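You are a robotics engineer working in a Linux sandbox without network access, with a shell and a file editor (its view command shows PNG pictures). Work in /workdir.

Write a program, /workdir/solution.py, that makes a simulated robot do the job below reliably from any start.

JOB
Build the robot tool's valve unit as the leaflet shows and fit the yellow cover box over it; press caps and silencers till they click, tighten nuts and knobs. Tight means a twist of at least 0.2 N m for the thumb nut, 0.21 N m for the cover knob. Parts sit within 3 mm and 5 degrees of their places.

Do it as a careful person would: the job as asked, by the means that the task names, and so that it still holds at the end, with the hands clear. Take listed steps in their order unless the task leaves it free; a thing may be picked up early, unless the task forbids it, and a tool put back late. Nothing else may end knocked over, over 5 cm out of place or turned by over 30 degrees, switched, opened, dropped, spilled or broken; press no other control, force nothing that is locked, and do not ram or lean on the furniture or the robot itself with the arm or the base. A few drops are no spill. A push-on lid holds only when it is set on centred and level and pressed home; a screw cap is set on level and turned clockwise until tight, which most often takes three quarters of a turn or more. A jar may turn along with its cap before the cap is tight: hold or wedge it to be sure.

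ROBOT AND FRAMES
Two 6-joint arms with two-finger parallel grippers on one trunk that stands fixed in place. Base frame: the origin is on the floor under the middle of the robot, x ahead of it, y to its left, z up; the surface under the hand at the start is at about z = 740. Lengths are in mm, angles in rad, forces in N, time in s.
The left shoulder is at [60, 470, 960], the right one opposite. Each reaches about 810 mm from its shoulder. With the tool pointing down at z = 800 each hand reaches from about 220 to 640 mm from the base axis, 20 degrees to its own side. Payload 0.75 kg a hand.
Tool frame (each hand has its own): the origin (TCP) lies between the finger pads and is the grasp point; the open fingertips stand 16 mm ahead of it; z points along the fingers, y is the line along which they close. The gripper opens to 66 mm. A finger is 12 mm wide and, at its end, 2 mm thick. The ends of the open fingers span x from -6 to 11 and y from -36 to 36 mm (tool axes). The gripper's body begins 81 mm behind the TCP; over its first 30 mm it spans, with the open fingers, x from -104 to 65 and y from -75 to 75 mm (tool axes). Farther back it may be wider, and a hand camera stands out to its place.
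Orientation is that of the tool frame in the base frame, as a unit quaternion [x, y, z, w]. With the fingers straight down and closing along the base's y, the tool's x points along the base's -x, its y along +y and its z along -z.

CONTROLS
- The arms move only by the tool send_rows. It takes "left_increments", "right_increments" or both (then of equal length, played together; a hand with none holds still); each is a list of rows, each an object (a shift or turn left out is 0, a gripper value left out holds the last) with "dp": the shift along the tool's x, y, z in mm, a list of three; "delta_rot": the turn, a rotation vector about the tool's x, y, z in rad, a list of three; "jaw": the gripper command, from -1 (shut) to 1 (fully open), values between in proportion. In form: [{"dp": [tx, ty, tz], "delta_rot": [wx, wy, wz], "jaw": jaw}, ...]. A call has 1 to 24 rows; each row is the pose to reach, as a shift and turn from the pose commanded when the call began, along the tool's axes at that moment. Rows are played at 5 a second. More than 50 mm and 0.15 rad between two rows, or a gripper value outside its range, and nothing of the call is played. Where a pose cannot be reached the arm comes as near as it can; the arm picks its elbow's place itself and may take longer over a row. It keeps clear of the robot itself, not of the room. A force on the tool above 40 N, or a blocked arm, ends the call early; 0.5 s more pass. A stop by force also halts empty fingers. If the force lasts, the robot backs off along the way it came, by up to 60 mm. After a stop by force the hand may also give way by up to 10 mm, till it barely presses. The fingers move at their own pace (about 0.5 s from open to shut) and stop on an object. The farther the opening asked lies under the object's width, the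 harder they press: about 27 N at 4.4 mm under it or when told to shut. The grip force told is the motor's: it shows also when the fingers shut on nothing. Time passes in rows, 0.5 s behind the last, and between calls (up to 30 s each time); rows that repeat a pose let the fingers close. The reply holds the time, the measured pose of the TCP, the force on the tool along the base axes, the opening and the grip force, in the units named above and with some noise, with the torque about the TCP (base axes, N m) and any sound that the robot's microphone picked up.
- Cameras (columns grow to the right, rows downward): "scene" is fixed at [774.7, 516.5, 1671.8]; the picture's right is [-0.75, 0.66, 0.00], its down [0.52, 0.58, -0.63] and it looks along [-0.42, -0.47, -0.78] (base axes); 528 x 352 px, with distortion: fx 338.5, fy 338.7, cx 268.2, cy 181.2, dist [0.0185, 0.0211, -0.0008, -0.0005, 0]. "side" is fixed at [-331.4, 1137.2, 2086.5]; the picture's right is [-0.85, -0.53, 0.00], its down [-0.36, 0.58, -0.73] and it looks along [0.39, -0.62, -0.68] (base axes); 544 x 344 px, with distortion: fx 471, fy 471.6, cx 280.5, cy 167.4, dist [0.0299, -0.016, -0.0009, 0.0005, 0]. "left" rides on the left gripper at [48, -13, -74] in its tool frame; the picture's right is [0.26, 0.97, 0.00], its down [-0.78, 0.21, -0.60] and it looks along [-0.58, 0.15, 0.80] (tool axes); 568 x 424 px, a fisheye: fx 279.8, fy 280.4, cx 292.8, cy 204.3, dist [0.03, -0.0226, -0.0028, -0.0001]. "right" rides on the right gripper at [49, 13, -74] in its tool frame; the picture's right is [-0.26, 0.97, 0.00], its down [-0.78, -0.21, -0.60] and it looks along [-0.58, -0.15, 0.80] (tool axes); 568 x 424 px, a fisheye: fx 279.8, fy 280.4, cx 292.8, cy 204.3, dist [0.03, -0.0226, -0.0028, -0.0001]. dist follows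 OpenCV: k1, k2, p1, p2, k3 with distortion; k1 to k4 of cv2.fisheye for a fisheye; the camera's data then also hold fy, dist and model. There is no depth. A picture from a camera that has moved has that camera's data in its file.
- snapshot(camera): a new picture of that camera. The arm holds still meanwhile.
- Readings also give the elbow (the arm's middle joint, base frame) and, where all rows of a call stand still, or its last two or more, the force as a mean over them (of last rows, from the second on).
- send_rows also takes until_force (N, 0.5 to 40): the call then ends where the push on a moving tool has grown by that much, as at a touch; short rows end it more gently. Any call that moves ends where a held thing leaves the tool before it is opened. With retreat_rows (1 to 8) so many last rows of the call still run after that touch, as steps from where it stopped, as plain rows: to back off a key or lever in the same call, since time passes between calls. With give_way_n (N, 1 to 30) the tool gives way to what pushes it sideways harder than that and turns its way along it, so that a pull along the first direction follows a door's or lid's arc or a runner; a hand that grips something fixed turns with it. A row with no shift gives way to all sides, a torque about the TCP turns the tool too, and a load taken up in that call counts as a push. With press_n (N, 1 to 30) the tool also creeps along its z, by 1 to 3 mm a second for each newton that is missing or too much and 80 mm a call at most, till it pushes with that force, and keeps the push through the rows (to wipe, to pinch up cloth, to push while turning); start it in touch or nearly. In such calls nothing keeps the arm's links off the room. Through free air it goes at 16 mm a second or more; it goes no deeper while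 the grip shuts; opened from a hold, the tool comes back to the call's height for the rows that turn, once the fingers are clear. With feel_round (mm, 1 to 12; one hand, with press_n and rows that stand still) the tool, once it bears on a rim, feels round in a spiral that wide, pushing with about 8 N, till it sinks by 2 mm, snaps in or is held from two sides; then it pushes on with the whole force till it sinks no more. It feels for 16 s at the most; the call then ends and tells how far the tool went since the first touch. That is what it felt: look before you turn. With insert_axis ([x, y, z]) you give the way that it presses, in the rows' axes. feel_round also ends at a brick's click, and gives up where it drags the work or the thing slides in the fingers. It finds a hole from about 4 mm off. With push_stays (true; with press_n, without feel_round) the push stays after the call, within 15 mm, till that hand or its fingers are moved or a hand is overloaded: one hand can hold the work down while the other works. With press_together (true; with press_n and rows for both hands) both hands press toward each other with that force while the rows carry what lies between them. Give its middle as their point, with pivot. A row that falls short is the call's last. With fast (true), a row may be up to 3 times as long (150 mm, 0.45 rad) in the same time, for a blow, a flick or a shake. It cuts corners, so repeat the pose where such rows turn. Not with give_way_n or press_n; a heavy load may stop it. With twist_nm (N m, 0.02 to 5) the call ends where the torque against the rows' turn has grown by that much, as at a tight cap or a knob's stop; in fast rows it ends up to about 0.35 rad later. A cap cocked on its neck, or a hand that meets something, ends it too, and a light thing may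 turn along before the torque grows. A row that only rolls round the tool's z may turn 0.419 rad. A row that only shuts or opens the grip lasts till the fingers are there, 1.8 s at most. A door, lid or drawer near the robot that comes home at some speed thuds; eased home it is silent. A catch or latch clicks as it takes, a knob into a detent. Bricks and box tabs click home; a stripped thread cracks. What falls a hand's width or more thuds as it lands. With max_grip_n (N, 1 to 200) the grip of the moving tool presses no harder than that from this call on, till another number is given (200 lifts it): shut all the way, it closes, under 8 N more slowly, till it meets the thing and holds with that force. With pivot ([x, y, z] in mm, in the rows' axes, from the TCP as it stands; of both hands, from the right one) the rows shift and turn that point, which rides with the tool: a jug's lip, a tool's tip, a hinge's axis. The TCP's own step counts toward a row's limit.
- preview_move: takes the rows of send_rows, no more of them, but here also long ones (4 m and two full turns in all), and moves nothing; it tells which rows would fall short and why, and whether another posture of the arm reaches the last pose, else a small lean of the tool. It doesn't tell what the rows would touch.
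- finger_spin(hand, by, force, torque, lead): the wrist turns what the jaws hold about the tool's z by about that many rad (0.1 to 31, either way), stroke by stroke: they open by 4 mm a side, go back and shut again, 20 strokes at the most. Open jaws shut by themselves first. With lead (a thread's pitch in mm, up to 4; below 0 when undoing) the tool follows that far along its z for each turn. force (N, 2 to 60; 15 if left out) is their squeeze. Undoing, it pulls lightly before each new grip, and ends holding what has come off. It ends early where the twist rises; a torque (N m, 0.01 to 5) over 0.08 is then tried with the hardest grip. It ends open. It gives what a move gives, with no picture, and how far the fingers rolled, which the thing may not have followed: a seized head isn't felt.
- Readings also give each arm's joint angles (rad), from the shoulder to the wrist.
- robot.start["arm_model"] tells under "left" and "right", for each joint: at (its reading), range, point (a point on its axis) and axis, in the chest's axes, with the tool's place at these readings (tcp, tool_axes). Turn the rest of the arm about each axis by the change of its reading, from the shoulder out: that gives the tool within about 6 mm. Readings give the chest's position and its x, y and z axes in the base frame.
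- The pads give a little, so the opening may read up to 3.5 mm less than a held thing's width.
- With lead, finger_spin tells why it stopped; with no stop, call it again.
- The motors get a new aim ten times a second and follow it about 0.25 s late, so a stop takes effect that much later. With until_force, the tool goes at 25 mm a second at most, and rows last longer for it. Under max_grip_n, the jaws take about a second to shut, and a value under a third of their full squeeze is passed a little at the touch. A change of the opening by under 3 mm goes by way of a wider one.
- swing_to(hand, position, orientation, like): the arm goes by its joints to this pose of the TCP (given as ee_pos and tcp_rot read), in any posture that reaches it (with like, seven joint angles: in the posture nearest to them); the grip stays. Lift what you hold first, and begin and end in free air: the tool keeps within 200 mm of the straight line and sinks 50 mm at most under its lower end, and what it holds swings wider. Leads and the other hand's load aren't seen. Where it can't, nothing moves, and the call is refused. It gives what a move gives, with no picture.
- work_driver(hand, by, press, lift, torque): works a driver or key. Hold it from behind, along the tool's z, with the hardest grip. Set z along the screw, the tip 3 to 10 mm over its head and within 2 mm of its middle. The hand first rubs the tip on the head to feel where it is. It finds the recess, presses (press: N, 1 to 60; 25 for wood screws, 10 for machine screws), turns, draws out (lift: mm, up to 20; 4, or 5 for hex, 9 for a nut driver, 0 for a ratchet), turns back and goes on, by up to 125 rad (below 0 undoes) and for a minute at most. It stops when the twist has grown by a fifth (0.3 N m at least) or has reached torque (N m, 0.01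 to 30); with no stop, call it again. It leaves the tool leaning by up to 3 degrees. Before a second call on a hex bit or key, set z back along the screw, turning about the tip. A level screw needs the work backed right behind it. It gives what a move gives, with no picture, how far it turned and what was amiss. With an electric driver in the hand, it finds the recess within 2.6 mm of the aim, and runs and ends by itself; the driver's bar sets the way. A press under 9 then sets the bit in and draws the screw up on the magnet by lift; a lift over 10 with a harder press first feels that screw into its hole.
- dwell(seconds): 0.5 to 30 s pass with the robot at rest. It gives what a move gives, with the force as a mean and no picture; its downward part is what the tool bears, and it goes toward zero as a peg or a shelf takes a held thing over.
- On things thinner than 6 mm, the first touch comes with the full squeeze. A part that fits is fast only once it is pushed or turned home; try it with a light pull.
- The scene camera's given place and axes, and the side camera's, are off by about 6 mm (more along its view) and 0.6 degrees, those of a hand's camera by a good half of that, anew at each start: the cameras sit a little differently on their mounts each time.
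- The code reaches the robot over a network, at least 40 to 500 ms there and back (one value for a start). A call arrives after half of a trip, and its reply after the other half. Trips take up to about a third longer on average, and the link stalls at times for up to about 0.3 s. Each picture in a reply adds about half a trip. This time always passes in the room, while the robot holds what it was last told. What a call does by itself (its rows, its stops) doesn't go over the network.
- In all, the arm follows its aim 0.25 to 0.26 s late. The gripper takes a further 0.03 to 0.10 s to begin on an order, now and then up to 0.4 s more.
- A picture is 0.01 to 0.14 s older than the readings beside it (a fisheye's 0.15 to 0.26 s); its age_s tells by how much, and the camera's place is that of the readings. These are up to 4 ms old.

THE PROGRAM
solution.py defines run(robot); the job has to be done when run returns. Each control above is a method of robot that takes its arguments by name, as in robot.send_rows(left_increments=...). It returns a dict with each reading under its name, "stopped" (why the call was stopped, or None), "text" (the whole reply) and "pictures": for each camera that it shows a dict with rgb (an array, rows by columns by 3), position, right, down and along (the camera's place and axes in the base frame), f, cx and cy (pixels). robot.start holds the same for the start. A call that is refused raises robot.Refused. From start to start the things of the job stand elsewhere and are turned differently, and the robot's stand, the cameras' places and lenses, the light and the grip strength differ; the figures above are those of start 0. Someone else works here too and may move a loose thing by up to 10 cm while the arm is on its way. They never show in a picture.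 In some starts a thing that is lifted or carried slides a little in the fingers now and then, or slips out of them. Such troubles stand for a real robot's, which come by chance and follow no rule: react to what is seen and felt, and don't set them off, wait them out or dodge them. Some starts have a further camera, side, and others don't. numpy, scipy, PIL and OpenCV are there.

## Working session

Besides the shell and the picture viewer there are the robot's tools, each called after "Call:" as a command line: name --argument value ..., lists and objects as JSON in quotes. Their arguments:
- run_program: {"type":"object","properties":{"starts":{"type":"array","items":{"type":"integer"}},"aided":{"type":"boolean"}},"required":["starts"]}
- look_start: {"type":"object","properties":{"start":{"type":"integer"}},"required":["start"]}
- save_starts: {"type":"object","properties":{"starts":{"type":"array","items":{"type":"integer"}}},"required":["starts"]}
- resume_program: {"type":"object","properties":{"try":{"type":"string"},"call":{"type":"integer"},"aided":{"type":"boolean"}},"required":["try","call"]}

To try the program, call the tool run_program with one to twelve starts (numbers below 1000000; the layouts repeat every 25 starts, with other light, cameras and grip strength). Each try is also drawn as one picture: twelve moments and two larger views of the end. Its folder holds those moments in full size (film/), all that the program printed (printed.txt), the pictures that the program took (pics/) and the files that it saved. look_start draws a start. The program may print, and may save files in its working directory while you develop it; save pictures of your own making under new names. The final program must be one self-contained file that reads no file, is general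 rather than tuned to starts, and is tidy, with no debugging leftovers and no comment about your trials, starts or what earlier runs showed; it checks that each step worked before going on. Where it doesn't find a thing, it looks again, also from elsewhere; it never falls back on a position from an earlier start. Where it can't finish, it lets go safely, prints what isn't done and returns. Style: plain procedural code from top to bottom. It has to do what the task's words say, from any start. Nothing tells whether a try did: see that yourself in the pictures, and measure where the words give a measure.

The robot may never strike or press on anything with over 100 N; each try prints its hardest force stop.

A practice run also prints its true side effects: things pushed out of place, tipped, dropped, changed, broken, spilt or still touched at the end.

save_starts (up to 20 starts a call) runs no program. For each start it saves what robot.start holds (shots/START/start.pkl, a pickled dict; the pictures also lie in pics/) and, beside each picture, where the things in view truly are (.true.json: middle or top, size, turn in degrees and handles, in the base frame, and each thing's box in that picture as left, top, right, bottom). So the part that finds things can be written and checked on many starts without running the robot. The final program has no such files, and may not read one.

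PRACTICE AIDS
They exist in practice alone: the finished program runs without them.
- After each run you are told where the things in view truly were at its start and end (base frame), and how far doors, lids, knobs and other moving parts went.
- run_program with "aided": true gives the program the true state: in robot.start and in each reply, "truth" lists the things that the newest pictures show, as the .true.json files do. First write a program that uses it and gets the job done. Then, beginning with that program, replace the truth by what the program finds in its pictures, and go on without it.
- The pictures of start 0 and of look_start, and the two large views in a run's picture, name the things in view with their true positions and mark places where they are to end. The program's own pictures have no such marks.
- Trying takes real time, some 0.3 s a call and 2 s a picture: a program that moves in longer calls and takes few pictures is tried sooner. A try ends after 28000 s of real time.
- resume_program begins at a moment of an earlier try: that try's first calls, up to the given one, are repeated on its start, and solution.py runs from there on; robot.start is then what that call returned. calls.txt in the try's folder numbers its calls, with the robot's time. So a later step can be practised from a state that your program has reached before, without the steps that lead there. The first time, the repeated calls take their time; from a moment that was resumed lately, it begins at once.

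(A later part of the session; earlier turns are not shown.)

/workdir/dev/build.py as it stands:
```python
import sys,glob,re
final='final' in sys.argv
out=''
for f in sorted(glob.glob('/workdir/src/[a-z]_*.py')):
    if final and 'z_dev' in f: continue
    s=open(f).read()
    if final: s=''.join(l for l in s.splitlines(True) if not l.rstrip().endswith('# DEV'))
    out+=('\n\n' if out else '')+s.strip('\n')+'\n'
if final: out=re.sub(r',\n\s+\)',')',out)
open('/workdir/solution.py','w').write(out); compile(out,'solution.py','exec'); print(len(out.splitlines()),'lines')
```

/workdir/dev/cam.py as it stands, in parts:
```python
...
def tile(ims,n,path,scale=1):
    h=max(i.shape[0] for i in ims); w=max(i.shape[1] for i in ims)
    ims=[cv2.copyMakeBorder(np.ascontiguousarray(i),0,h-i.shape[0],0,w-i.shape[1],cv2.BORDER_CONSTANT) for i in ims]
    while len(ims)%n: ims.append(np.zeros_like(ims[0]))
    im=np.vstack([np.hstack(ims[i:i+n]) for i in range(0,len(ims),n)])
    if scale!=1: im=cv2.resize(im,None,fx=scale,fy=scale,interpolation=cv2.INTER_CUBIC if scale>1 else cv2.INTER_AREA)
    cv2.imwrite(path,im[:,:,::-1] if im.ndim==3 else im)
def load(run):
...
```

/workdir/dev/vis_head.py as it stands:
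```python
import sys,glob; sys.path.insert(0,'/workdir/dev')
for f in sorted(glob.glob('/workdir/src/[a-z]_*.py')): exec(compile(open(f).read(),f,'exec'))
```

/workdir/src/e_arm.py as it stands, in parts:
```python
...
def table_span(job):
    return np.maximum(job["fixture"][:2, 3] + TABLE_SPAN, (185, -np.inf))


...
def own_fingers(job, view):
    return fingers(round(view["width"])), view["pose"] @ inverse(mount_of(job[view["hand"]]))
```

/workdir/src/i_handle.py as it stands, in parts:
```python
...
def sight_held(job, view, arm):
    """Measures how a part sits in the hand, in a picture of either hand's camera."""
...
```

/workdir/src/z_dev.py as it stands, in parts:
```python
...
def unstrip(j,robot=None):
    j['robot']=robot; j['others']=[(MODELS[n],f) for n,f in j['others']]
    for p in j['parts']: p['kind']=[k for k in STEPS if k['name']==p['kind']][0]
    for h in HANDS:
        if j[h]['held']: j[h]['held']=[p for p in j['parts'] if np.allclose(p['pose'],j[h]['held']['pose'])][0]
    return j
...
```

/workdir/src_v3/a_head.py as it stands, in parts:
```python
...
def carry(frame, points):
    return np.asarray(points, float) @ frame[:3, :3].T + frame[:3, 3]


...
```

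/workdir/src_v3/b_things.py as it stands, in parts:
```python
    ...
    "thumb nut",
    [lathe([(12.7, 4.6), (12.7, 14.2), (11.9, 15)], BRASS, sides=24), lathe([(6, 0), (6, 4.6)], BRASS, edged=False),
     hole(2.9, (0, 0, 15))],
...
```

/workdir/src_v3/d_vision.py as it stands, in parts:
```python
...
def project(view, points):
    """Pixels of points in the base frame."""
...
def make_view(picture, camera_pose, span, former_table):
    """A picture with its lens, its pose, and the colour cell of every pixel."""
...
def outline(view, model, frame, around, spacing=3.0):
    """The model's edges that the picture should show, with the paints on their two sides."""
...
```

View /workdir/tmp/a.png

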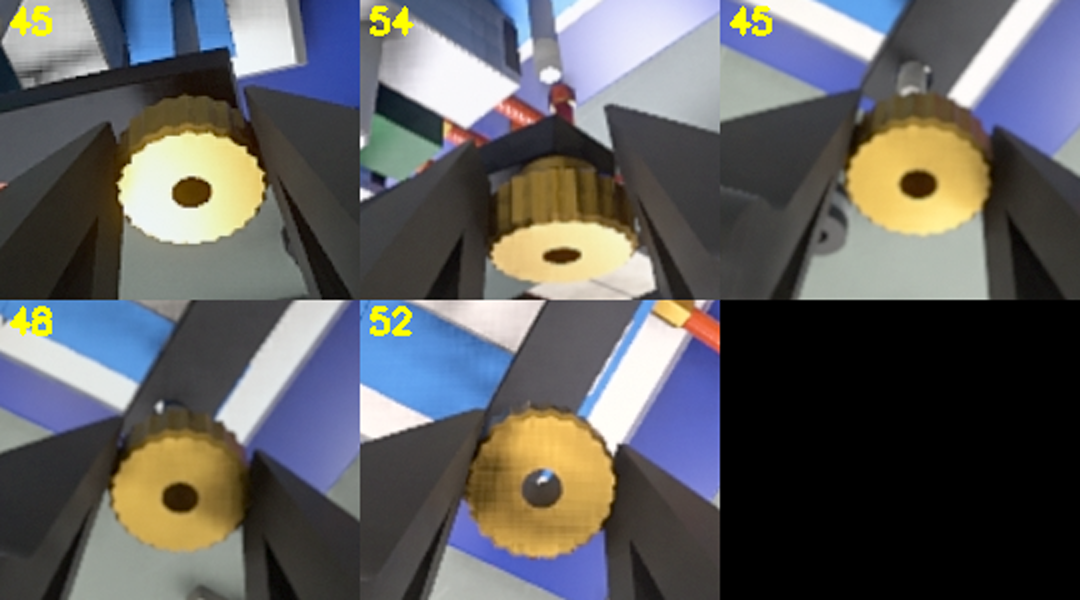

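```bash
cd /workdir; cat > dev/t61.py <<'E'
exec(open('/workdir/dev/vis_head.py').read())
from cam import tile
os.chdir('/workdir/tmp'); ims=[]
for a in sys.argv[1:]:
    run,n=a.split(':'); n=int(n)
    d=pickle.load(open(f'/workdir/runs/{run}/v/{n:03d}.pkl','rb')); job=unstrip(d['job']); arm=job[d['hand']]
    v=make_view(d['picture'],d['pose'],table_span(job),arm['table']); v.update(joints=d['joints'],hand=d['hand'],width=d['width'])
    part=arm['held']; T=own_fingers(job,v)[1]; F0=T@part['as_taken']
    sight_held(job,v,arm); F1=part['pose']
    c=project(v,carry(F0,part['kind']['middle'])).astype(int); R=int(os.environ.get('R',60)); K=360/(2*R)
    x0,y0=max(c[0]-R,0),max(c[1]-R,0)
    im=cv2.resize(d['picture']['rgb'][y0:y0+2*R,x0:x0+2*R],None,fx=K,fy=K,interpolation=cv2.INTER_CUBIC)
    for F,col,m,ar in((F0,(255,0,255),part['kind']['model'],[own_fingers(job,v)]),(F1,(0,255,0),part['kind']['model'],[own_fingers(job,v)]),(T,(0,255,255),own_fingers(job,v)[0],[])):
        e=outline(v,m,F,ar,2.0)
        for u in (project(v,carry(F,e['points']))-(x0,y0)+.5)*K-.5: cv2.circle(im,tuple(np.round(u).astype(int).tolist()),1,col,-1)
    ims.append(im)
tile(ims,3,'/workdir/tmp/a.png',1); print(open('trace.txt').read())
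E
python dev/t61.py 016_start107:67 016_start102:45 016_start103:54 016_start106:45 016_start100:48 016_start100:50
```

```text
   fit thumb nut 0.14 4 [-0.1   0.04 -0.13 -0.    0.   -0.01] [0.7  0.52 1.05 1.2  2.96 1.2 ]
   fit thumb nut 0.40 13 [-2.22  0.03  1.52  0.03  1.72 -0.01] [0.95 0.41 1.96 1.98 5.23 1.99]
   fit thumb nut 0.12 4 [-0.07  0.02 -0.04  0.02  0.05 -0.  ] [0.73 0.5  1.1  1.2  2.98 1.2 ]
   fit thumb nut 0.47 16 [-3.24  0.21  0.88  0.01  2.5  -0.06] [1.04 0.45 2.09 1.95 4.69 1.98]
   fit thumb nut 0.15 5 [ 0.    0.06  0.05  0.01  0.04 -0.02] [0.75 0.52 1.   1.19 2.86 1.19]
   fit thumb nut 0.50 18 [-5.49  0.08 -4.88 -0.19 -0.67  0.05] [1.28 0.41 1.86 1.8  2.69 1.93]
   fit thumb nut 0.53 19 [-0.28  0.18 -0.3   0.04  0.08 -0.03] [0.5  0.36 0.85 1.16 2.52 1.2 ]
   fit thumb nut 0.63 26 [-0.44  0.53 -0.1  -0.05  2.25 -0.1 ] [0.88 0.46 1.76 1.81 4.76 1.99]
   fit thumb nut 0.67 26 [-0.09 -0.09 -0.05 -0.03  0.47  0.01] [0.44 0.28 0.77 1.17 2.56 1.2 ]
   fit thumb nut 0.12 3 [ 0.03  0.02  0.04  0.   -0.03 -0.  ] [0.79 0.53 1.01 1.19 2.96 1.2 ]
   fit thumb nut 0.65 23 [-2.48 -0.36 -4.19 -0.02 -1.34  0.05] [0.54 0.25 0.95 1.82 4.44 1.99]
```

View /workdir/tmp/a.png

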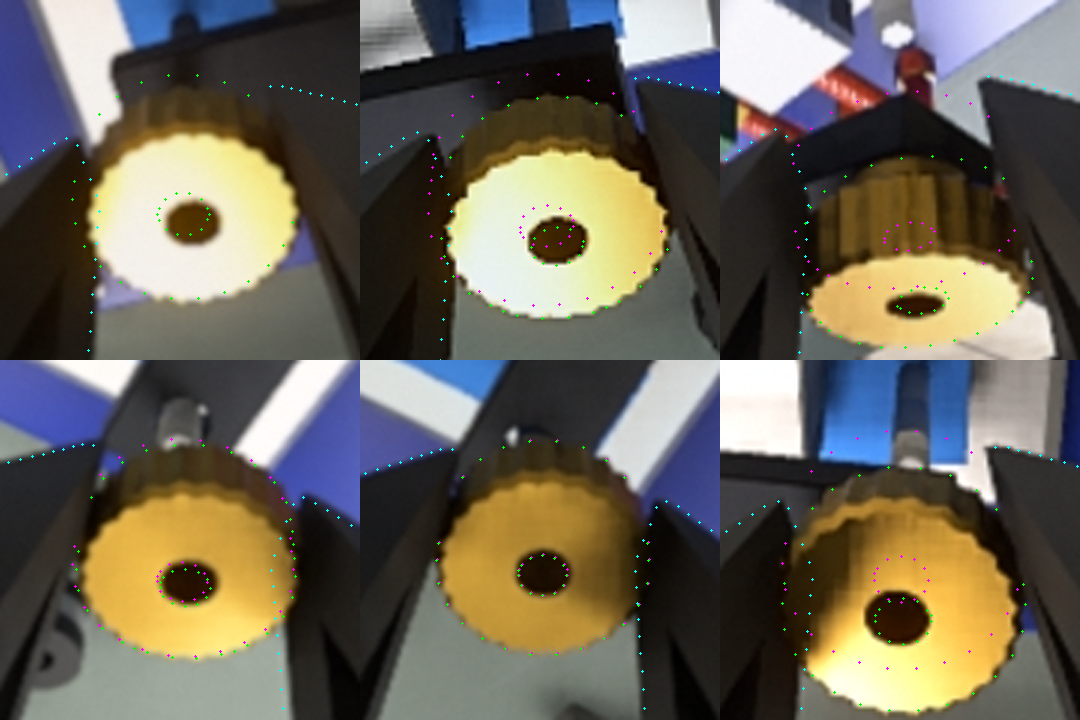

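```bash
cd /workdir; sed -i 's/lathe(\[(12.7, 4.6), (12.7, 14.2), (11.9, 15)\], BRASS, sides=24)/lathe([(12.5, 4.6), (12.5, 15)], BRASS, sides=24)/' src/b_things.py; python dev/t61.py 016_start107:67 016_start102:45 016_start103:54 016_start106:45 016_start100:48 016_start100:50 016_start101:42 016_start102:43 016_start103:52
```

```text
   fit thumb nut 0.21 8 [-0.31  0.02 -0.28  0.01 -0.01 -0.  ] [0.72 0.34 0.96 1.18 2.85 1.2 ]
   fit thumb nut 0.48 24 [-2.09  0.16  1.61  0.02  5.87 -0.03] [0.8  0.33 1.58 1.77 2.45 1.99]
   fit thumb nut 0.14 8 [-0.05  0.04 -0.03  0.03 -0.02 -0.01] [0.57 0.39 1.03 1.18 2.54 1.19]
   fit thumb nut 0.42 20 [-2.72  0.39  0.03  0.1   0.71 -0.11] [0.67 0.32 1.27 1.71 2.07 1.98]
   fit thumb nut 0.18 10 [-0.05  0.06  0.03  0.02  0.17 -0.02] [0.63 0.45 0.94 1.16 2.08 1.18]
   fit thumb nut 0.48 21 [-5.57  0.17 -4.63 -0.48  0.43  0.15] [1.33 0.45 1.69 1.62 2.05 1.92]
   fit thumb nut 0.56 26 [ 0.01  0.32 -0.08  0.1   0.52 -0.05] [0.5  0.32 0.82 1.14 2.12 1.19]
   fit thumb nut 0.71 37 [-0.3   0.67  0.36  0.23  2.22 -0.17] [0.67 0.36 1.16 1.71 2.04 1.98]
   fit thumb nut 0.62 31 [ 0.03 -0.04  0.04  0.05  1.12  0.01] [0.44 0.29 0.84 1.16 2.16 1.2 ]
   fit thumb nut 0.19 8 [-0.01 -0.03  0.08 -0.04  0.02  0.  ] [0.71 0.28 0.98 1.17 2.87 1.2 ]
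   fit thumb nut 0.61 27 [-2.28 -0.24 -3.98 -0.02 -2.    0.04] [0.58 0.3  0.93 1.81 2.32 1.99]
   fit thumb nut 0.62 26 [ 0.    0.08  0.31 -0.01  0.76 -0.02] [0.5  0.29 0.81 1.16 2.38 1.19]
   fit thumb nut 0.63 25 [-0.53  0.21 -0.58  0.06  0.05 -0.01] [0.57 0.25 0.73 1.18 2.44 1.2 ]
   fit thumb nut 0.71 27 [-0.12 -0.16 -0.32 -0.05 -0.69  0.01] [0.47 0.22 0.71 1.17 2.19 1.19]
```

View /workdir/tmp/a.png

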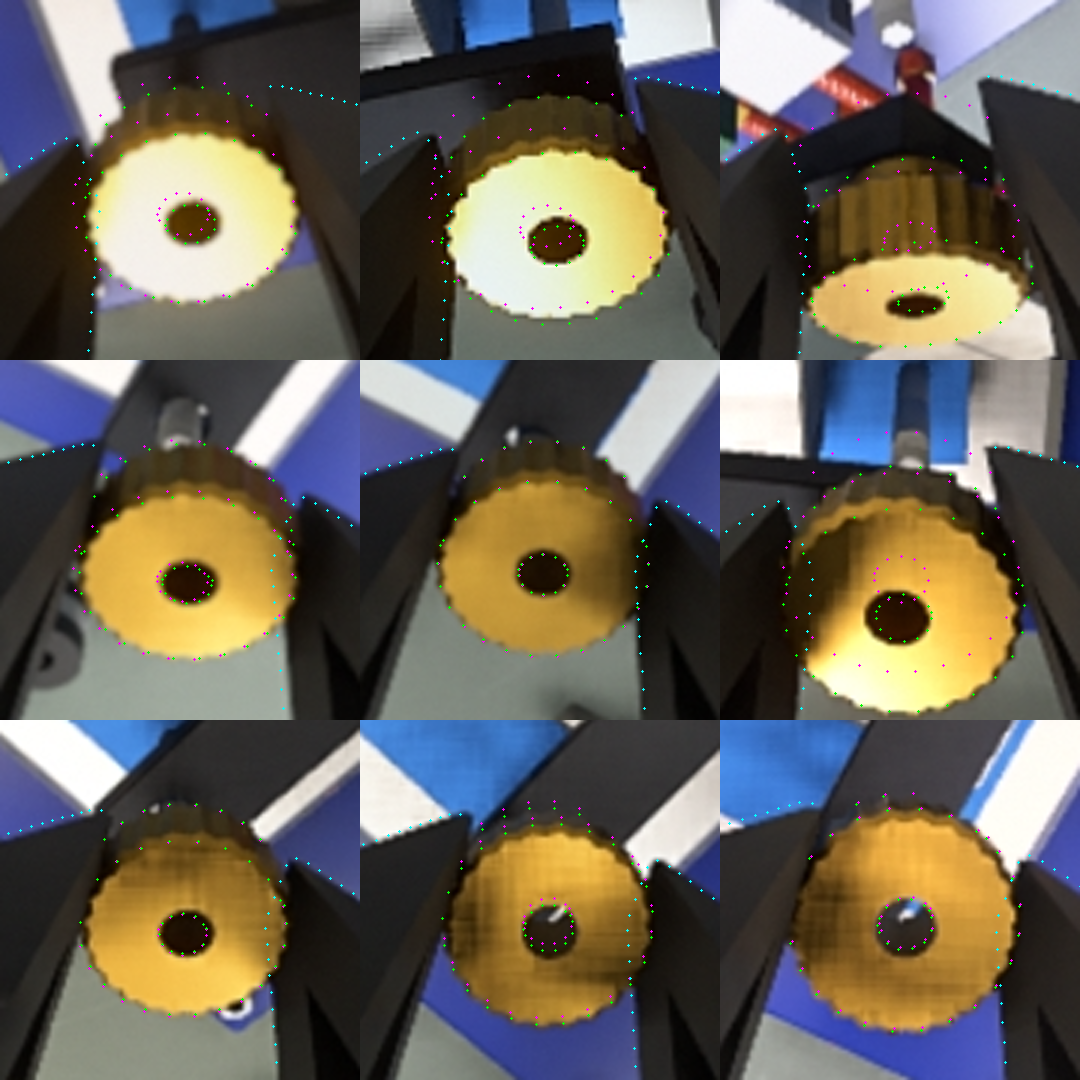

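```bash
cd /workdir; python dev/build.py; free -m | head -2
```

```text
1869 lines
               total        used        free      shared  buff/cache   available
Mem:            3987         355        3527          13         328        3631
```

Call:
run_program --starts '[105,109,110,111,112,116,117,119,120,121,122,124]'

```text
start 105: the program ran to its end; ended at 1810 s after 785 calls; force stops 7, the hardest at 40 N; side effects: none; picture: runs/018_start105/film.png
truly, at the start (base frame, mm): air valve middle [330.0, 505.0, 774.0], turned -131.0 degrees; solenoid coil middle [405.0, 397.0, 752.0], turned 154.0 degrees; air valve middle [685.0, 436.0, 774.0], turned -157.0 degrees; solenoid coil middle [345.0, 238.0, 752.0], turned -77.0 degrees; air valve middle [625.0, 371.0, 774.0], turned 17.0 degrees; solenoid coil middle [331.0, 387.0, 752.0], turned -92.0 degrees; blanking block middle [588.0, 167.0, 758.0], turned -44.0 degrees; clamp bar middle [277.0, 318.0, 756.0], turned -85.0 degrees; yellow cover middle [520.0, -325.0, 815.0], turned -147.0 degrees; coil cap middle [402.0, 323.0, 746.0], turned -30.0 degrees; coil cap middle [243.0, 455.0, 746.0], turned -171.0 degrees; coil cap middle [572.0, -71.0, 746.0], turned -12.0 degrees; thumb nut middle [274.0, 85.0, 747.0], turned -67.0 degrees; exhaust silencer middle [341.0, 313.0, 759.0], turned -56.0 degrees; cover knob middle [599.0, -19.0, 749.0], turned 12.0 degrees; thumb nut middle [365.0, -144.0, 747.0], turned -47.0 degrees
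truly, at the end (base frame, mm): air valve middle [432.0, 66.0, 814.0], turned -91.0 degrees; solenoid coil middle [445.0, 98.0, 828.0], turned 114.0 degrees; air valve middle [432.0, 2.0, 814.0], turned -89.0 degrees; solenoid coil middle [445.0, 65.0, 828.0], turned -91.0 degrees; air valve middle [432.0, 98.0, 814.0], turned -90.0 degrees; solenoid coil middle [445.0, 2.0, 828.0], turned 26.0 degrees; blanking block middle [432.0, 34.0, 798.0], turned -90.0 degrees; clamp bar middle [415.0, 51.0, 820.0], turned 90.0 degrees; yellow cover middle [444.0, 49.0, 827.0], turned -90.0 degrees; coil cap middle [445.0, 98.0, 846.0], turned -65.0 degrees; coil cap middle [445.0, 66.0, 846.0], turned -157.0 degrees; coil cap middle [445.0, 2.0, 846.0], turned -11.0 degrees; thumb nut middle [416.0, 126.0, 831.0], turned 76.0 degrees; exhaust silencer middle [483.0, 82.0, 797.0], turned -86.0 degrees; cover knob middle [475.0, 145.0, 869.0], turned -87.0 degrees; thumb nut middle [416.0, -26.0, 831.0], turned 48.0 degrees

start 109: the program ran to its end; ended at 920 s after 454 calls; force stops 0; side effects: none; picture: runs/018_start109/film.png
truly, at the start (base frame, mm): air valve middle [253.0, 340.0, 774.0], turned 114.0 degrees; solenoid coil middle [416.0, 134.0, 752.0], turned 13.0 degrees; air valve middle [440.0, 197.0, 774.0], turned 15.0 degrees; solenoid coil middle [436.0, 414.0, 752.0], turned -164.0 degrees; air valve middle [429.0, 100.0, 751.0], turned -62.0 degrees; solenoid coil middle [603.0, 36.0, 752.0], turned 86.0 degrees; blanking block middle [378.0, 213.0, 758.0], turned 47.0 degrees; clamp bar middle [285.0, 90.0, 756.0], turned -103.0 degrees; yellow cover middle [421.0, -468.0, 815.0], turned 34.0 degrees; coil cap middle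 [331.0, 350.0, 746.0], turned -135.0 degrees; coil cap middle [625.0, 103.0, 746.0], turned 112.0 degrees; coil cap middle [585.0, -31.0, 746.0], turned -14.0 degrees; thumb nut middle [297.0, -102.0, 747.0], turned -30.0 degrees; exhaust silencer middle [618.0, 261.0, 759.0], turned 159.0 degrees; cover knob middle [630.0, -88.0, 749.0], turned 64.0 degrees; thumb nut middle [330.0, -307.0, 747.0], turned 127.0 degrees
truly, at the end (base frame, mm): air valve middle [432.0, -52.0, 814.0], turned -90.0 degrees; solenoid coil middle [416.0, 134.0, 752.0], turned 13.0 degrees; air valve middle [432.0, -84.0, 814.0], turned -90.0 degrees; solenoid coil middle [436.0, 414.0, 752.0], turned -164.0 degrees; air valve middle [432.0, -148.0, 814.0], turned -90.0 degrees; solenoid coil middle [603.0, 36.0, 752.0], turned 86.0 degrees; blanking block middle [432.0, -116.0, 798.0], turned 91.0 degrees; clamp bar middle [416.0, -99.0, 827.0], turned -90.0 degrees; yellow cover middle [421.0, -468.0, 815.0], turned 34.0 degrees; coil cap middle [331.0, 350.0, 746.0], turned -135.0 degrees; coil cap middle [625.0, 103.0, 746.0], turned 112.0 degrees; coil cap middle [585.0, -31.0, 746.0], turned -14.0 degrees; thumb nut middle [421.0, -27.0, 845.0], turned -176.0 degrees; exhaust silencer middle [483.0, -68.0, 797.0], turned 143.0 degrees; cover knob middle [630.0, -88.0, 749.0], turned 64.0 degrees; thumb nut middle [416.0, -24.0, 830.0], turned -110.0 degrees
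Not done: the thumb nut and all that follows it.

start 110: the program ran to its end; ended at 1389 s after 629 calls; force stops 0; side effects: none; picture: runs/018_start110/film.png
truly, at the start (base frame, mm): air valve middle [600.0, 73.0, 774.0], turned -128.0 degrees; solenoid coil middle [379.0, 305.0, 752.0], turned -82.0 degrees; air valve middle [494.0, 538.0, 774.0], turned -76.0 degrees; solenoid coil middle [677.0, 230.0, 752.0], turned -117.0 degrees; air valve middle [343.0, 440.0, 774.0], turned 178.0 degrees; solenoid coil middle [615.0, 187.0, 752.0], turned 47.0 degrees; blanking block middle [396.0, 204.0, 758.0], turned 28.0 degrees; clamp bar middle [259.0, 249.0, 756.0], turned -99.0 degrees; yellow cover middle [419.0, -333.0, 815.0], turned 3.0 degrees; coil cap middle [334.0, 333.0, 746.0], turned 34.0 degrees; coil cap middle [309.0, 150.0, 746.0], turned 76.0 degrees; coil cap middle [230.0, 86.0, 746.0], turned -37.0 degrees; thumb nut middle [580.0, -204.0, 747.0], turned -170.0 degrees; exhaust silencer middle [565.0, 101.0, 749.0], turned 108.0 degrees; cover knob middle [315.0, -176.0, 749.0], turned -130.0 degrees; thumb nut middle [282.0, -51.0, 747.0], turned -63.0 degrees
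truly, at the end (base frame, mm): air valve middle [432.0, -48.0, 814.0], turned -90.0 degrees; solenoid coil middle [445.0, 48.0, 828.0], turned -98.0 degrees; air valve middle [432.0, 16.0, 814.0], turned -90.0 degrees; solenoid coil middle [445.0, -48.0, 828.0], turned -172.0 degrees; air valve middle [432.0, 48.0, 814.0], turned -90.0 degrees; solenoid coil middle [445.0, 16.0, 828.0], turned -8.0 degrees; blanking block middle [432.0, -16.0, 798.0], turned 90.0 degrees; clamp bar middle [416.0, 1.0, 820.0], turned 90.0 degrees; yellow cover middle [333.0, -322.0, 815.0], turned 30.0 degrees; coil cap middle [445.0, 16.0, 846.0], turned 4.0 degrees; coil cap middle [445.0, 48.0, 846.0], turned 76.0 degrees; coil cap middle [445.0, -48.0, 846.0], turned -82.0 degrees; thumb nut middle [416.0, -76.0, 831.0], turned -155.0 degrees; exhaust silencer middle [483.0, -32.0, 797.0], turned 138.0 degrees; cover knob middle [315.0, -176.0, 749.0], turned -130.0 degrees; thumb nut middle [416.0, 76.0, 831.0], turned 85.0 degrees
Not done: the cover and all that follows it.

start 111: the program ran to its end; ended at 784 s after 355 calls; force stops 0; side effects: none; picture: runs/018_start111/film.png
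truly, at the start (base frame, mm): air valve middle [354.0, -22.0, 774.0], turned -68.0 degrees; solenoid coil middle [438.0, 1.0, 752.0], turned -142.0 degrees; air valve middle [465.0, 203.0, 774.0], turned -164.0 degrees; solenoid coil middle [442.0, 107.0, 752.0], turned 99.0 degrees; air valve middle [677.0, 198.0, 774.0], turned 34.0 degrees; solenoid coil middle [352.0, 212.0, 752.0], turned 178.0 degrees; blanking block middle [606.0, 59.0, 758.0], turned -180.0 degrees; clamp bar middle [251.0, 72.0, 756.0], turned -102.0 degrees; yellow cover middle [565.0, -523.0, 815.0], turned -173.0 degrees; coil cap middle [334.0, 106.0, 746.0], turned -44.0 degrees; coil cap middle [327.0, 160.0, 746.0], turned 36.0 degrees; coil cap middle [639.0, -83.0, 746.0], turned 145.0 degrees; thumb nut middle [598.0, -142.0, 747.0], turned -146.0 degrees; exhaust silencer middle [400.0, 247.0, 759.0], turned -110.0 degrees; cover knob middle [273.0, -161.0, 749.0], turned 64.0 degrees; thumb nut middle [567.0, -284.0, 747.0], turned -89.0 degrees
truly, at the end (base frame, mm): air valve middle [432.0, -152.0, 814.0], turned -89.0 degrees; solenoid coil middle [438.0, 1.0, 752.0], turned -142.0 degrees; air valve middle [432.0, -184.0, 814.0], turned -90.0 degrees; solenoid coil middle [442.0, 107.0, 752.0], turned 99.0 degrees; air valve middle [432.0, -248.0, 814.0], turned -90.0 degrees; solenoid coil middle [352.0, 212.0, 752.0], turned 178.0 degrees; blanking block middle [432.0, -216.0, 798.0], turned 90.0 degrees; clamp bar middle [416.0, -199.0, 820.0], turned -90.0 degrees; yellow cover middle [565.0, -523.0, 815.0], turned -173.0 degrees; coil cap middle [334.0, 106.0, 746.0], turned -44.0 degrees; coil cap middle [327.0, 160.0, 746.0], turned 36.0 degrees; coil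 cap middle [639.0, -83.0, 746.0], turned 145.0 degrees; thumb nut middle [416.0, -276.0, 837.0], turned -106.0 degrees; exhaust silencer middle [483.0, -232.0, 797.0], turned 175.0 degrees; cover knob middle [273.0, -161.0, 749.0], turned 64.0 degrees; thumb nut middle [416.0, -124.0, 833.0], turned 137.0 degrees
Not done: the thumb nut and all that follows it.

start 112: the program ran to its end; ended at 1263 s after 610 calls; force stops 39, the hardest at 40 N; side effects: cover box is still touched; cover box does not stay where it was left; picture: runs/018_start112/film.png
truly, at the start (base frame, mm): air valve middle [352.0, 563.0, 774.0], turned 82.0 degrees; solenoid coil middle [717.0, 498.0, 752.0], turned -147.0 degrees; air valve middle [622.0, 425.0, 774.0], turned -166.0 degrees; solenoid coil middle [370.0, 458.0, 752.0], turned 142.0 degrees; air valve middle [605.0, 234.0, 774.0], turned 77.0 degrees; solenoid coil middle [298.0, 304.0, 752.0], turned 89.0 degrees; blanking block middle [625.0, 29.0, 758.0], turned 151.0 degrees; clamp bar middle [237.0, 371.0, 756.0], turned -89.0 degrees; yellow cover middle [412.0, -227.0, 815.0], turned 104.0 degrees; coil cap middle [414.0, 300.0, 746.0], turned -45.0 degrees; coil cap middle [274.0, 80.0, 746.0], turned 141.0 degrees; coil cap middle [428.0, 498.0, 746.0], turned -58.0 degrees; thumb nut middle [279.0, -12.0, 747.0], turned 112.0 degrees; exhaust silencer middle [438.0, 351.0, 749.0], turned -81.0 degrees; cover knob middle [549.0, -202.0, 749.0], turned 26.0 degrees; thumb nut middle [273.0, 129.0, 747.0], turned -113.0 degrees
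truly, at the end (base frame, mm): air valve middle [432.0, 148.0, 814.0], turned -90.0 degrees; solenoid coil middle [445.0, 52.0, 828.0], turned -133.0 degrees; air valve middle [432.0, 115.0, 814.0], turned -90.0 degrees; solenoid coil middle [445.0, 148.0, 828.0], turned 97.0 degrees; air valve middle [432.0, 52.0, 814.0], turned -90.0 degrees; solenoid coil middle [446.0, 115.0, 828.0], turned 54.0 degrees; blanking block middle [432.0, 84.0, 798.0], turned 90.0 degrees; clamp bar middle [417.0, 100.0, 820.0], turned 90.0 degrees; yellow cover middle [313.0, -196.0, 842.0], turned -55.0 degrees; coil cap middle [445.0, 115.0, 846.0], turned -59.0 degrees; coil cap middle [445.0, 148.0, 846.0], turned 156.0 degrees; coil cap middle [445.0, 52.0, 846.0], turned -103.0 degrees; thumb nut middle [416.0, 24.0, 831.0], turned -180.0 degrees; exhaust silencer middle [483.0, 68.0, 797.0], turned 44.0 degrees; cover knob middle [549.0, -202.0, 749.0], turned 26.0 degrees; thumb nut middle [416.0, 176.0, 831.0], turned 70.0 degrees
Not done: the cover and all that follows it.

start 116: the program crashed; ended at 0 s after 0 calls; force stops 0; side effects: none; picture: runs/018_start116/film.png
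truly, at the start (base frame, mm): air valve middle [365.0, 357.0, 774.0], turned -180.0 degrees; solenoid coil middle [243.0, 401.0, 752.0], turned -101.0 degrees; air valve middle [595.0, 103.0, 774.0], turned 97.0 degrees; solenoid coil middle [319.0, 450.0, 752.0], turned -131.0 degrees; air valve middle [644.0, 305.0, 774.0], turned 11.0 degrees; solenoid coil middle [265.0, 117.0, 752.0], turned -90.0 degrees; blanking block middle [417.0, 278.0, 758.0], turned -157.0 degrees; clamp bar middle [283.0, 264.0, 756.0], turned -100.0 degrees; yellow cover middle [504.0, -454.0, 815.0], turned 128.0 degrees; coil cap middle [448.0, 193.0, 746.0], turned 131.0 degrees; coil cap middle [401.0, 432.0, 746.0], turned 5.0 degrees; coil cap middle [233.0, 1.0, 746.0], turned 177.0 degrees; thumb nut middle [439.0, -230.0, 747.0], turned -141.0 degrees; exhaust silencer middle [604.0, 250.0, 759.0], turned 20.0 degrees; cover knob middle [597.0, 34.0, 749.0], turned 158.0 degrees; thumb nut middle [342.0, -193.0, 747.0], turned 171.0 degrees
truly, at the end (base frame, mm): air valve middle [365.0, 357.0, 774.0], turned -180.0 degrees; solenoid coil middle [243.0, 401.0, 752.0], turned -101.0 degrees; air valve middle [595.0, 103.0, 774.0], turned 97.0 degrees; solenoid coil middle [319.0, 450.0, 752.0], turned -131.0 degrees; air valve middle [644.0, 305.0, 774.0], turned 11.0 degrees; solenoid coil middle [265.0, 117.0, 752.0], turned -90.0 degrees; blanking block middle [417.0, 278.0, 758.0], turned -157.0 degrees; clamp bar middle [283.0, 264.0, 756.0], turned -100.0 degrees; yellow cover middle [504.0, -454.0, 815.0], turned 128.0 degrees; coil cap middle [448.0, 193.0, 746.0], turned 131.0 degrees; coil cap middle [401.0, 432.0, 746.0], turned 5.0 degrees; coil cap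 middle [233.0, 1.0, 746.0], turned 177.0 degrees; thumb nut middle [439.0, -230.0, 747.0], turned -141.0 degrees; exhaust silencer middle [604.0, 250.0, 759.0], turned 20.0 degrees; cover knob middle [597.0, 34.0, 749.0], turned 158.0 degrees; thumb nut middle [342.0, -193.0, 747.0], turned 171.0 degrees
Traceback (most recent call last):
  File "solution.py", line 1804, in run
    job = explore(robot)
  File "solution.py", line 1775, in explore
    job["fixture"] = pose((*job["fixture_guess"][:2], TABLE_Z))
                            ~~~~~~~~~~~~~~~~~~~~^^^^
TypeError: 'NoneType' object is not subscriptable

start 117: the program ran to its end; ended at 814 s after 378 calls; force stops 0; side effects: none; picture: runs/018_start117/film.png
truly, at the start (base frame, mm): air valve middle [416.0, 409.0, 774.0], turned 61.0 degrees; solenoid coil middle [354.0, 504.0, 752.0], turned 12.0 degrees; air valve middle [632.0, 259.0, 774.0], turned 16.0 degrees; solenoid coil middle [745.0, 239.0, 752.0], turned 118.0 degrees; air valve middle [475.0, 176.0, 751.0], turned -134.0 degrees; solenoid coil middle [421.0, 255.0, 752.0], turned -162.0 degrees; blanking block middle [276.0, 56.0, 758.0], turned -77.0 degrees; clamp bar middle [254.0, 257.0, 756.0], turned -72.0 degrees; yellow cover middle [419.0, -424.0, 815.0], turned 55.0 degrees; coil cap middle [351.0, 296.0, 746.0], turned 154.0 degrees; coil cap middle [635.0, 452.0, 746.0], turned -147.0 degrees; coil cap middle [601.0, 171.0, 746.0], turned 48.0 degrees; thumb nut middle [612.0, -136.0, 747.0], turned 39.0 degrees; exhaust silencer middle [480.0, 422.0, 764.0], turned -17.0 degrees; cover knob middle [383.0, -170.0, 749.0], turned -108.0 degrees; thumb nut middle [593.0, -14.0, 747.0], turned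 105.0 degrees
truly, at the end (base frame, mm): air valve middle [432.0, 48.0, 814.0], turned -90.0 degrees; solenoid coil middle [354.0, 504.0, 752.0], turned 12.0 degrees; air valve middle [432.0, 16.0, 814.0], turned -90.0 degrees; solenoid coil middle [745.0, 239.0, 752.0], turned 118.0 degrees; air valve middle [432.0, -48.0, 814.0], turned -90.0 degrees; solenoid coil middle [421.0, 255.0, 752.0], turned -162.0 degrees; blanking block middle [432.0, -16.0, 798.0], turned -90.0 degrees; clamp bar middle [416.0, 0.0, 820.0], turned -90.0 degrees; yellow cover middle [419.0, -424.0, 815.0], turned 55.0 degrees; coil cap middle [351.0, 296.0, 746.0], turned 154.0 degrees; coil cap middle [635.0, 452.0, 746.0], turned -147.0 degrees; coil cap middle [601.0, 171.0, 746.0], turned 48.0 degrees; thumb nut middle [700.0, -18.0, 752.0], turned -74.0 degrees; exhaust silencer middle [483.0, -32.0, 797.0], turned -92.0 degrees; cover knob middle [383.0, -170.0, 749.0], turned -108.0 degrees; thumb nut middle [416.0, 76.0, 833.0], turned 30.0 degrees
Not done: the thumb nut and all that follows it.

start 119: the program ran to its end; ended at 1875 s after 910 calls; force stops 42, the hardest at 42 N; side effects: cover box is still touched; cover box does not stay where it was left; picture: runs/018_start119/film.png
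truly, at the start (base frame, mm): air valve middle [611.0, 201.0, 774.0], turned -65.0 degrees; solenoid coil middle [513.0, 591.0, 752.0], turned 13.0 degrees; air valve middle [310.0, 454.0, 774.0], turned -87.0 degrees; solenoid coil middle [611.0, 263.0, 752.0], turned -24.0 degrees; air valve middle [619.0, 484.0, 774.0], turned -36.0 degrees; solenoid coil middle [431.0, 370.0, 752.0], turned -127.0 degrees; blanking block middle [651.0, 354.0, 758.0], turned -93.0 degrees; clamp bar middle [324.0, 339.0, 756.0], turned -106.0 degrees; yellow cover middle [610.0, -314.0, 815.0], turned 61.0 degrees; coil cap middle [364.0, 488.0, 746.0], turned 75.0 degrees; coil cap middle [418.0, 480.0, 746.0], turned -92.0 degrees; coil cap middle [237.0, -13.0, 746.0], turned 154.0 degrees; thumb nut middle [302.0, -123.0, 747.0], turned 13.0 degrees; exhaust silencer middle [399.0, 533.0, 759.0], turned 47.0 degrees; cover knob middle [575.0, 89.0, 749.0], turned -163.0 degrees; thumb nut middle [512.0, -85.0, 747.0], turned -73.0 degrees
truly, at the end (base frame, mm): air valve middle [432.0, 52.0, 814.0], turned -90.0 degrees; solenoid coil middle [445.0, 149.0, 828.0], turned -47.0 degrees; air valve middle [432.0, 116.0, 814.0], turned -91.0 degrees; solenoid coil middle [445.0, 52.0, 828.0], turned 6.0 degrees; air valve middle [432.0, 148.0, 814.0], turned -90.0 degrees; solenoid coil middle [445.0, 116.0, 828.0], turned -147.0 degrees; blanking block middle [432.0, 84.0, 798.0], turned -90.0 degrees; clamp bar middle [417.0, 101.0, 820.0], turned 90.0 degrees; yellow cover middle [305.0, -191.0, 831.0], turned -60.0 degrees; coil cap middle [445.0, 116.0, 846.0], turned 31.0 degrees; coil cap middle [445.0, 148.0, 846.0], turned -139.0 degrees; coil cap middle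 [445.0, 52.0, 846.0], turned -131.0 degrees; thumb nut middle [416.0, 176.0, 831.0], turned 57.0 degrees; exhaust silencer middle [483.0, 132.0, 797.0], turned 3.0 degrees; cover knob middle [241.0, -59.0, 749.0], turned 143.0 degrees; thumb nut middle [416.0, 24.0, 831.0], turned -130.0 degrees
Not done: a thumb nut is not tight.
Not done: a thumb nut is not tight.
Not done: the cover and all that follows it.

start 120: the program ran to its end; ended at 717 s after 373 calls; force stops 0; side effects: none; picture: runs/018_start120/film.png
truly, at the start (base frame, mm): air valve middle [329.0, 186.0, 774.0], turned -108.0 degrees; solenoid coil middle [484.0, 511.0, 752.0], turned 179.0 degrees; air valve middle [211.0, 417.0, 774.0], turned 90.0 degrees; solenoid coil middle [232.0, 13.0, 752.0], turned 128.0 degrees; air valve middle [385.0, 470.0, 774.0], turned 16.0 degrees; solenoid coil middle [547.0, 106.0, 752.0], turned -102.0 degrees; blanking block middle [567.0, 227.0, 758.0], turned 78.0 degrees; clamp bar middle [240.0, 260.0, 756.0], turned -90.0 degrees; yellow cover middle [482.0, -362.0, 815.0], turned 2.0 degrees; coil cap middle [310.0, 314.0, 746.0], turned -133.0 degrees; coil cap middle [344.0, 262.0, 746.0], turned 10.0 degrees; coil cap middle [315.0, 381.0, 746.0], turned -69.0 degrees; thumb nut middle [240.0, -197.0, 747.0], turned -92.0 degrees; exhaust silencer middle [197.0, 353.0, 759.0], turned 27.0 degrees; cover knob middle [538.0, -15.0, 749.0], turned 5.0 degrees; thumb nut middle [536.0, -133.0, 747.0], turned -23.0 degrees
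truly, at the end (base frame, mm): air valve middle [382.0, 48.0, 814.0], turned -91.0 degrees; solenoid coil middle [484.0, 511.0, 752.0], turned 179.0 degrees; air valve middle [382.0, 16.0, 814.0], turned -90.0 degrees; solenoid coil middle [232.0, 13.0, 752.0], turned 128.0 degrees; air valve middle [382.0, -48.0, 814.0], turned -90.0 degrees; solenoid coil middle [547.0, 106.0, 752.0], turned -102.0 degrees; blanking block middle [382.0, -16.0, 798.0], turned 90.0 degrees; clamp bar middle [366.0, 0.0, 820.0], turned 90.0 degrees; yellow cover middle [482.0, -362.0, 815.0], turned 2.0 degrees; coil cap middle [310.0, 314.0, 746.0], turned -133.0 degrees; coil cap middle [344.0, 262.0, 746.0], turned 10.0 degrees; coil cap middle [315.0, 381.0, 746.0], turned -69.0 degrees; thumb nut middle [362.0, 82.0, 850.0], turned -128.0 degrees; exhaust silencer middle [433.0, -32.0, 797.0], turned -168.0 degrees; cover knob middle [538.0, -15.0, 749.0], turned 5.0 degrees; thumb nut middle [366.0, 76.0, 835.0], turned -132.0 degrees
Not done: the thumb nut and all that follows it.

start 121: the program ran to its end; ended at 1203 s after 601 calls; force stops 0; side effects: none; picture: runs/018_start121/film.png
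truly, at the start (base frame, mm): air valve middle [607.0, 272.0, 774.0], turned 166.0 degrees; solenoid coil middle [409.0, 454.0, 752.0], turned -65.0 degrees; air valve middle [591.0, 114.0, 774.0], turned 178.0 degrees; solenoid coil middle [306.0, 458.0, 752.0], turned 171.0 degrees; air valve middle [431.0, 240.0, 774.0], turned 134.0 degrees; solenoid coil middle [357.0, 251.0, 752.0], turned 32.0 degrees; blanking block middle [501.0, 585.0, 758.0], turned -155.0 degrees; clamp bar middle [286.0, 296.0, 756.0], turned -107.0 degrees; yellow cover middle [447.0, -350.0, 815.0], turned 117.0 degrees; coil cap middle [682.0, 412.0, 746.0], turned 110.0 degrees; coil cap middle [453.0, 340.0, 746.0], turned 175.0 degrees; coil cap middle [256.0, 146.0, 746.0], turned -60.0 degrees; thumb nut middle [403.0, -143.0, 747.0], turned -10.0 degrees; exhaust silencer middle [283.0, 73.0, 759.0], turned -172.0 degrees; cover knob middle [266.0, 0.0, 749.0], turned 113.0 degrees; thumb nut middle [521.0, -159.0, 747.0], turned -73.0 degrees
truly, at the end (base frame, mm): air valve middle [432.0, 98.0, 814.0], turned -90.0 degrees; solenoid coil middle [445.0, 66.0, 828.0], turned -141.0 degrees; air valve middle [432.0, 2.0, 814.0], turned -89.0 degrees; solenoid coil middle [445.0, 3.0, 828.0], turned -92.0 degrees; air valve middle [432.0, 66.0, 814.0], turned -90.0 degrees; solenoid coil middle [445.0, 98.0, 828.0], turned 21.0 degrees; blanking block middle [432.0, 34.0, 798.0], turned 90.0 degrees; clamp bar middle [416.0, 50.0, 820.0], turned 90.0 degrees; yellow cover middle [330.0, -280.0, 815.0], turned 30.0 degrees; coil cap middle [445.0, 2.0, 846.0], turned 55.0 degrees; coil cap middle [445.0, 66.0, 846.0], turned 134.0 degrees; coil cap middle [445.0, 98.0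, 846.0], turned -3.0 degrees; thumb nut middle [416.0, -26.0, 831.0], turned -61.0 degrees; exhaust silencer middle [483.0, 82.0, 797.0], turned -172.0 degrees; cover knob middle [266.0, 0.0, 749.0], turned 113.0 degrees; thumb nut middle [416.0, 126.0, 831.0], turned 129.0 degrees
Not done: the cover and all that follows it.

start 122: the program ran to its end; ended at 294 s after 150 calls; force stops 0; side effects: none; picture: runs/018_start122/film.png
truly, at the start (base frame, mm): air valve middle [631.0, 124.0, 774.0], turned -179.0 degrees; solenoid coil middle [351.0, 452.0, 752.0], turned 163.0 degrees; air valve middle [433.0, 564.0, 774.0], turned 0.0 degrees; solenoid coil middle [625.0, 567.0, 752.0], turned -8.0 degrees; air valve middle [693.0, 447.0, 774.0], turned 70.0 degrees; solenoid coil middle [274.0, 118.0, 752.0], turned 131.0 degrees; blanking block middle [228.0, 325.0, 758.0], turned -174.0 degrees; clamp bar middle [290.0, 360.0, 756.0], turned -90.0 degrees; yellow cover middle [581.0, -278.0, 815.0], turned 149.0 degrees; coil cap middle [411.0, 271.0, 746.0], turned -88.0 degrees; coil cap middle [438.0, 383.0, 746.0], turned -89.0 degrees; coil cap middle [608.0, 345.0, 746.0], turned 59.0 degrees; thumb nut middle [593.0, -71.0, 747.0], turned 60.0 degrees; exhaust silencer middle [240.0, 454.0, 759.0], turned -15.0 degrees; cover knob middle [334.0, -115.0, 749.0], turned 93.0 degrees; thumb nut middle [596.0, 213.0, 747.0], turned 72.0 degrees
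truly, at the end (base frame, mm): air valve middle [669.0, 127.0, 753.0], turned -177.0 degrees; solenoid coil middle [351.0, 452.0, 752.0], turned 163.0 degrees; air valve middle [432.0, 147.0, 814.0], turned -90.0 degrees; solenoid coil middle [625.0, 567.0, 752.0], turned -8.0 degrees; air valve middle [432.0, 116.0, 814.0], turned -90.0 degrees; solenoid coil middle [274.0, 118.0, 752.0], turned 131.0 degrees; blanking block middle [228.0, 325.0, 758.0], turned -174.0 degrees; clamp bar middle [290.0, 360.0, 756.0], turned -90.0 degrees; yellow cover middle [581.0, -278.0, 815.0], turned 149.0 degrees; coil cap middle [411.0, 271.0, 746.0], turned -88.0 degrees; coil cap middle [438.0, 383.0, 746.0], turned -89.0 degrees; coil cap middle [608.0, 345.0, 746.0], turned 59.0 degrees; thumb nut middle [593.0, -71.0, 747.0], turned 60.0 degrees; exhaust silencer middle [483.0, 132.0, 798.0], turned -45.0 degrees; cover knob middle [334.0, -115.0, 749.0], turned 93.0 degrees; thumb nut middle [596.0, 213.0, 747.0], turned 72.0 degrees
Not done: the valve and all that follows it.

start 124: the program ran to its end; ended at 1836 s after 948 calls; force stops 0; side effects: none; picture: runs/018_start124/film.png
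truly, at the start (base frame, mm): air valve middle [625.0, 157.0, 751.0], turned 67.0 degrees; solenoid coil middle [342.0, 436.0, 752.0], turned -31.0 degrees; air valve middle [390.0, 227.0, 774.0], turned 44.0 degrees; solenoid coil middle [383.0, 364.0, 752.0], turned 52.0 degrees; air valve middle [490.0, 466.0, 774.0], turned 150.0 degrees; solenoid coil middle [434.0, 115.0, 752.0], turned 110.0 degrees; blanking block middle [728.0, 346.0, 758.0], turned 43.0 degrees; clamp bar middle [297.0, 252.0, 756.0], turned -91.0 degrees; yellow cover middle [402.0, -393.0, 815.0], turned -2.0 degrees; coil cap middle [240.0, 333.0, 746.0], turned -165.0 degrees; coil cap middle [429.0, 283.0, 746.0], turned 37.0 degrees; coil cap middle [350.0, 302.0, 746.0], turned -99.0 degrees; thumb nut middle [255.0, -79.0, 747.0], turned 112.0 degrees; exhaust silencer middle [590.0, 16.0, 759.0], turned 175.0 degrees; cover knob middle [407.0, -247.0, 749.0], turned 21.0 degrees; thumb nut middle [316.0, -245.0, 747.0], turned -8.0 degrees
truly, at the end (base frame, mm): air valve middle [432.0, -98.0, 814.0], turned -90.0 degrees; solenoid coil middle [445.0, -98.0, 828.0], turned -129.0 degrees; solenoid coil middle [444.0, -34.0, 828.0], turned -39.0 degrees; air valve middle [432.0, -34.0, 814.0], turned -90.0 degrees; solenoid coil middle [445.0, -2.0, 828.0], turned 123.0 degrees; blanking block middle [432.0, -66.0, 798.0], turned -90.0 degrees; clamp bar middle [416.0, -49.0, 820.0], turned 90.0 degrees; yellow cover middle [445.0, -52.0, 827.0], turned -90.0 degrees; exhaust silencer middle [483.0, -82.0, 797.0], turned 175.0 degrees; cover knob middle [475.0, -145.0, 869.0], turned -143.0 degrees; thumb nut middle [416.0, -126.0, 831.0], turned 83.0 degrees; exhaust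 silencer middle [483.0, -18.0, 797.0], turned -12.0 degrees; cover knob middle [475.0, 45.0, 869.0], turned -111.0 degrees; bar rest middle [296.0, 252.0, 746.0], turned -91.0 degrees; white parts board middle [525.0, 250.0, 748.0], turned -90.0 degrees
```

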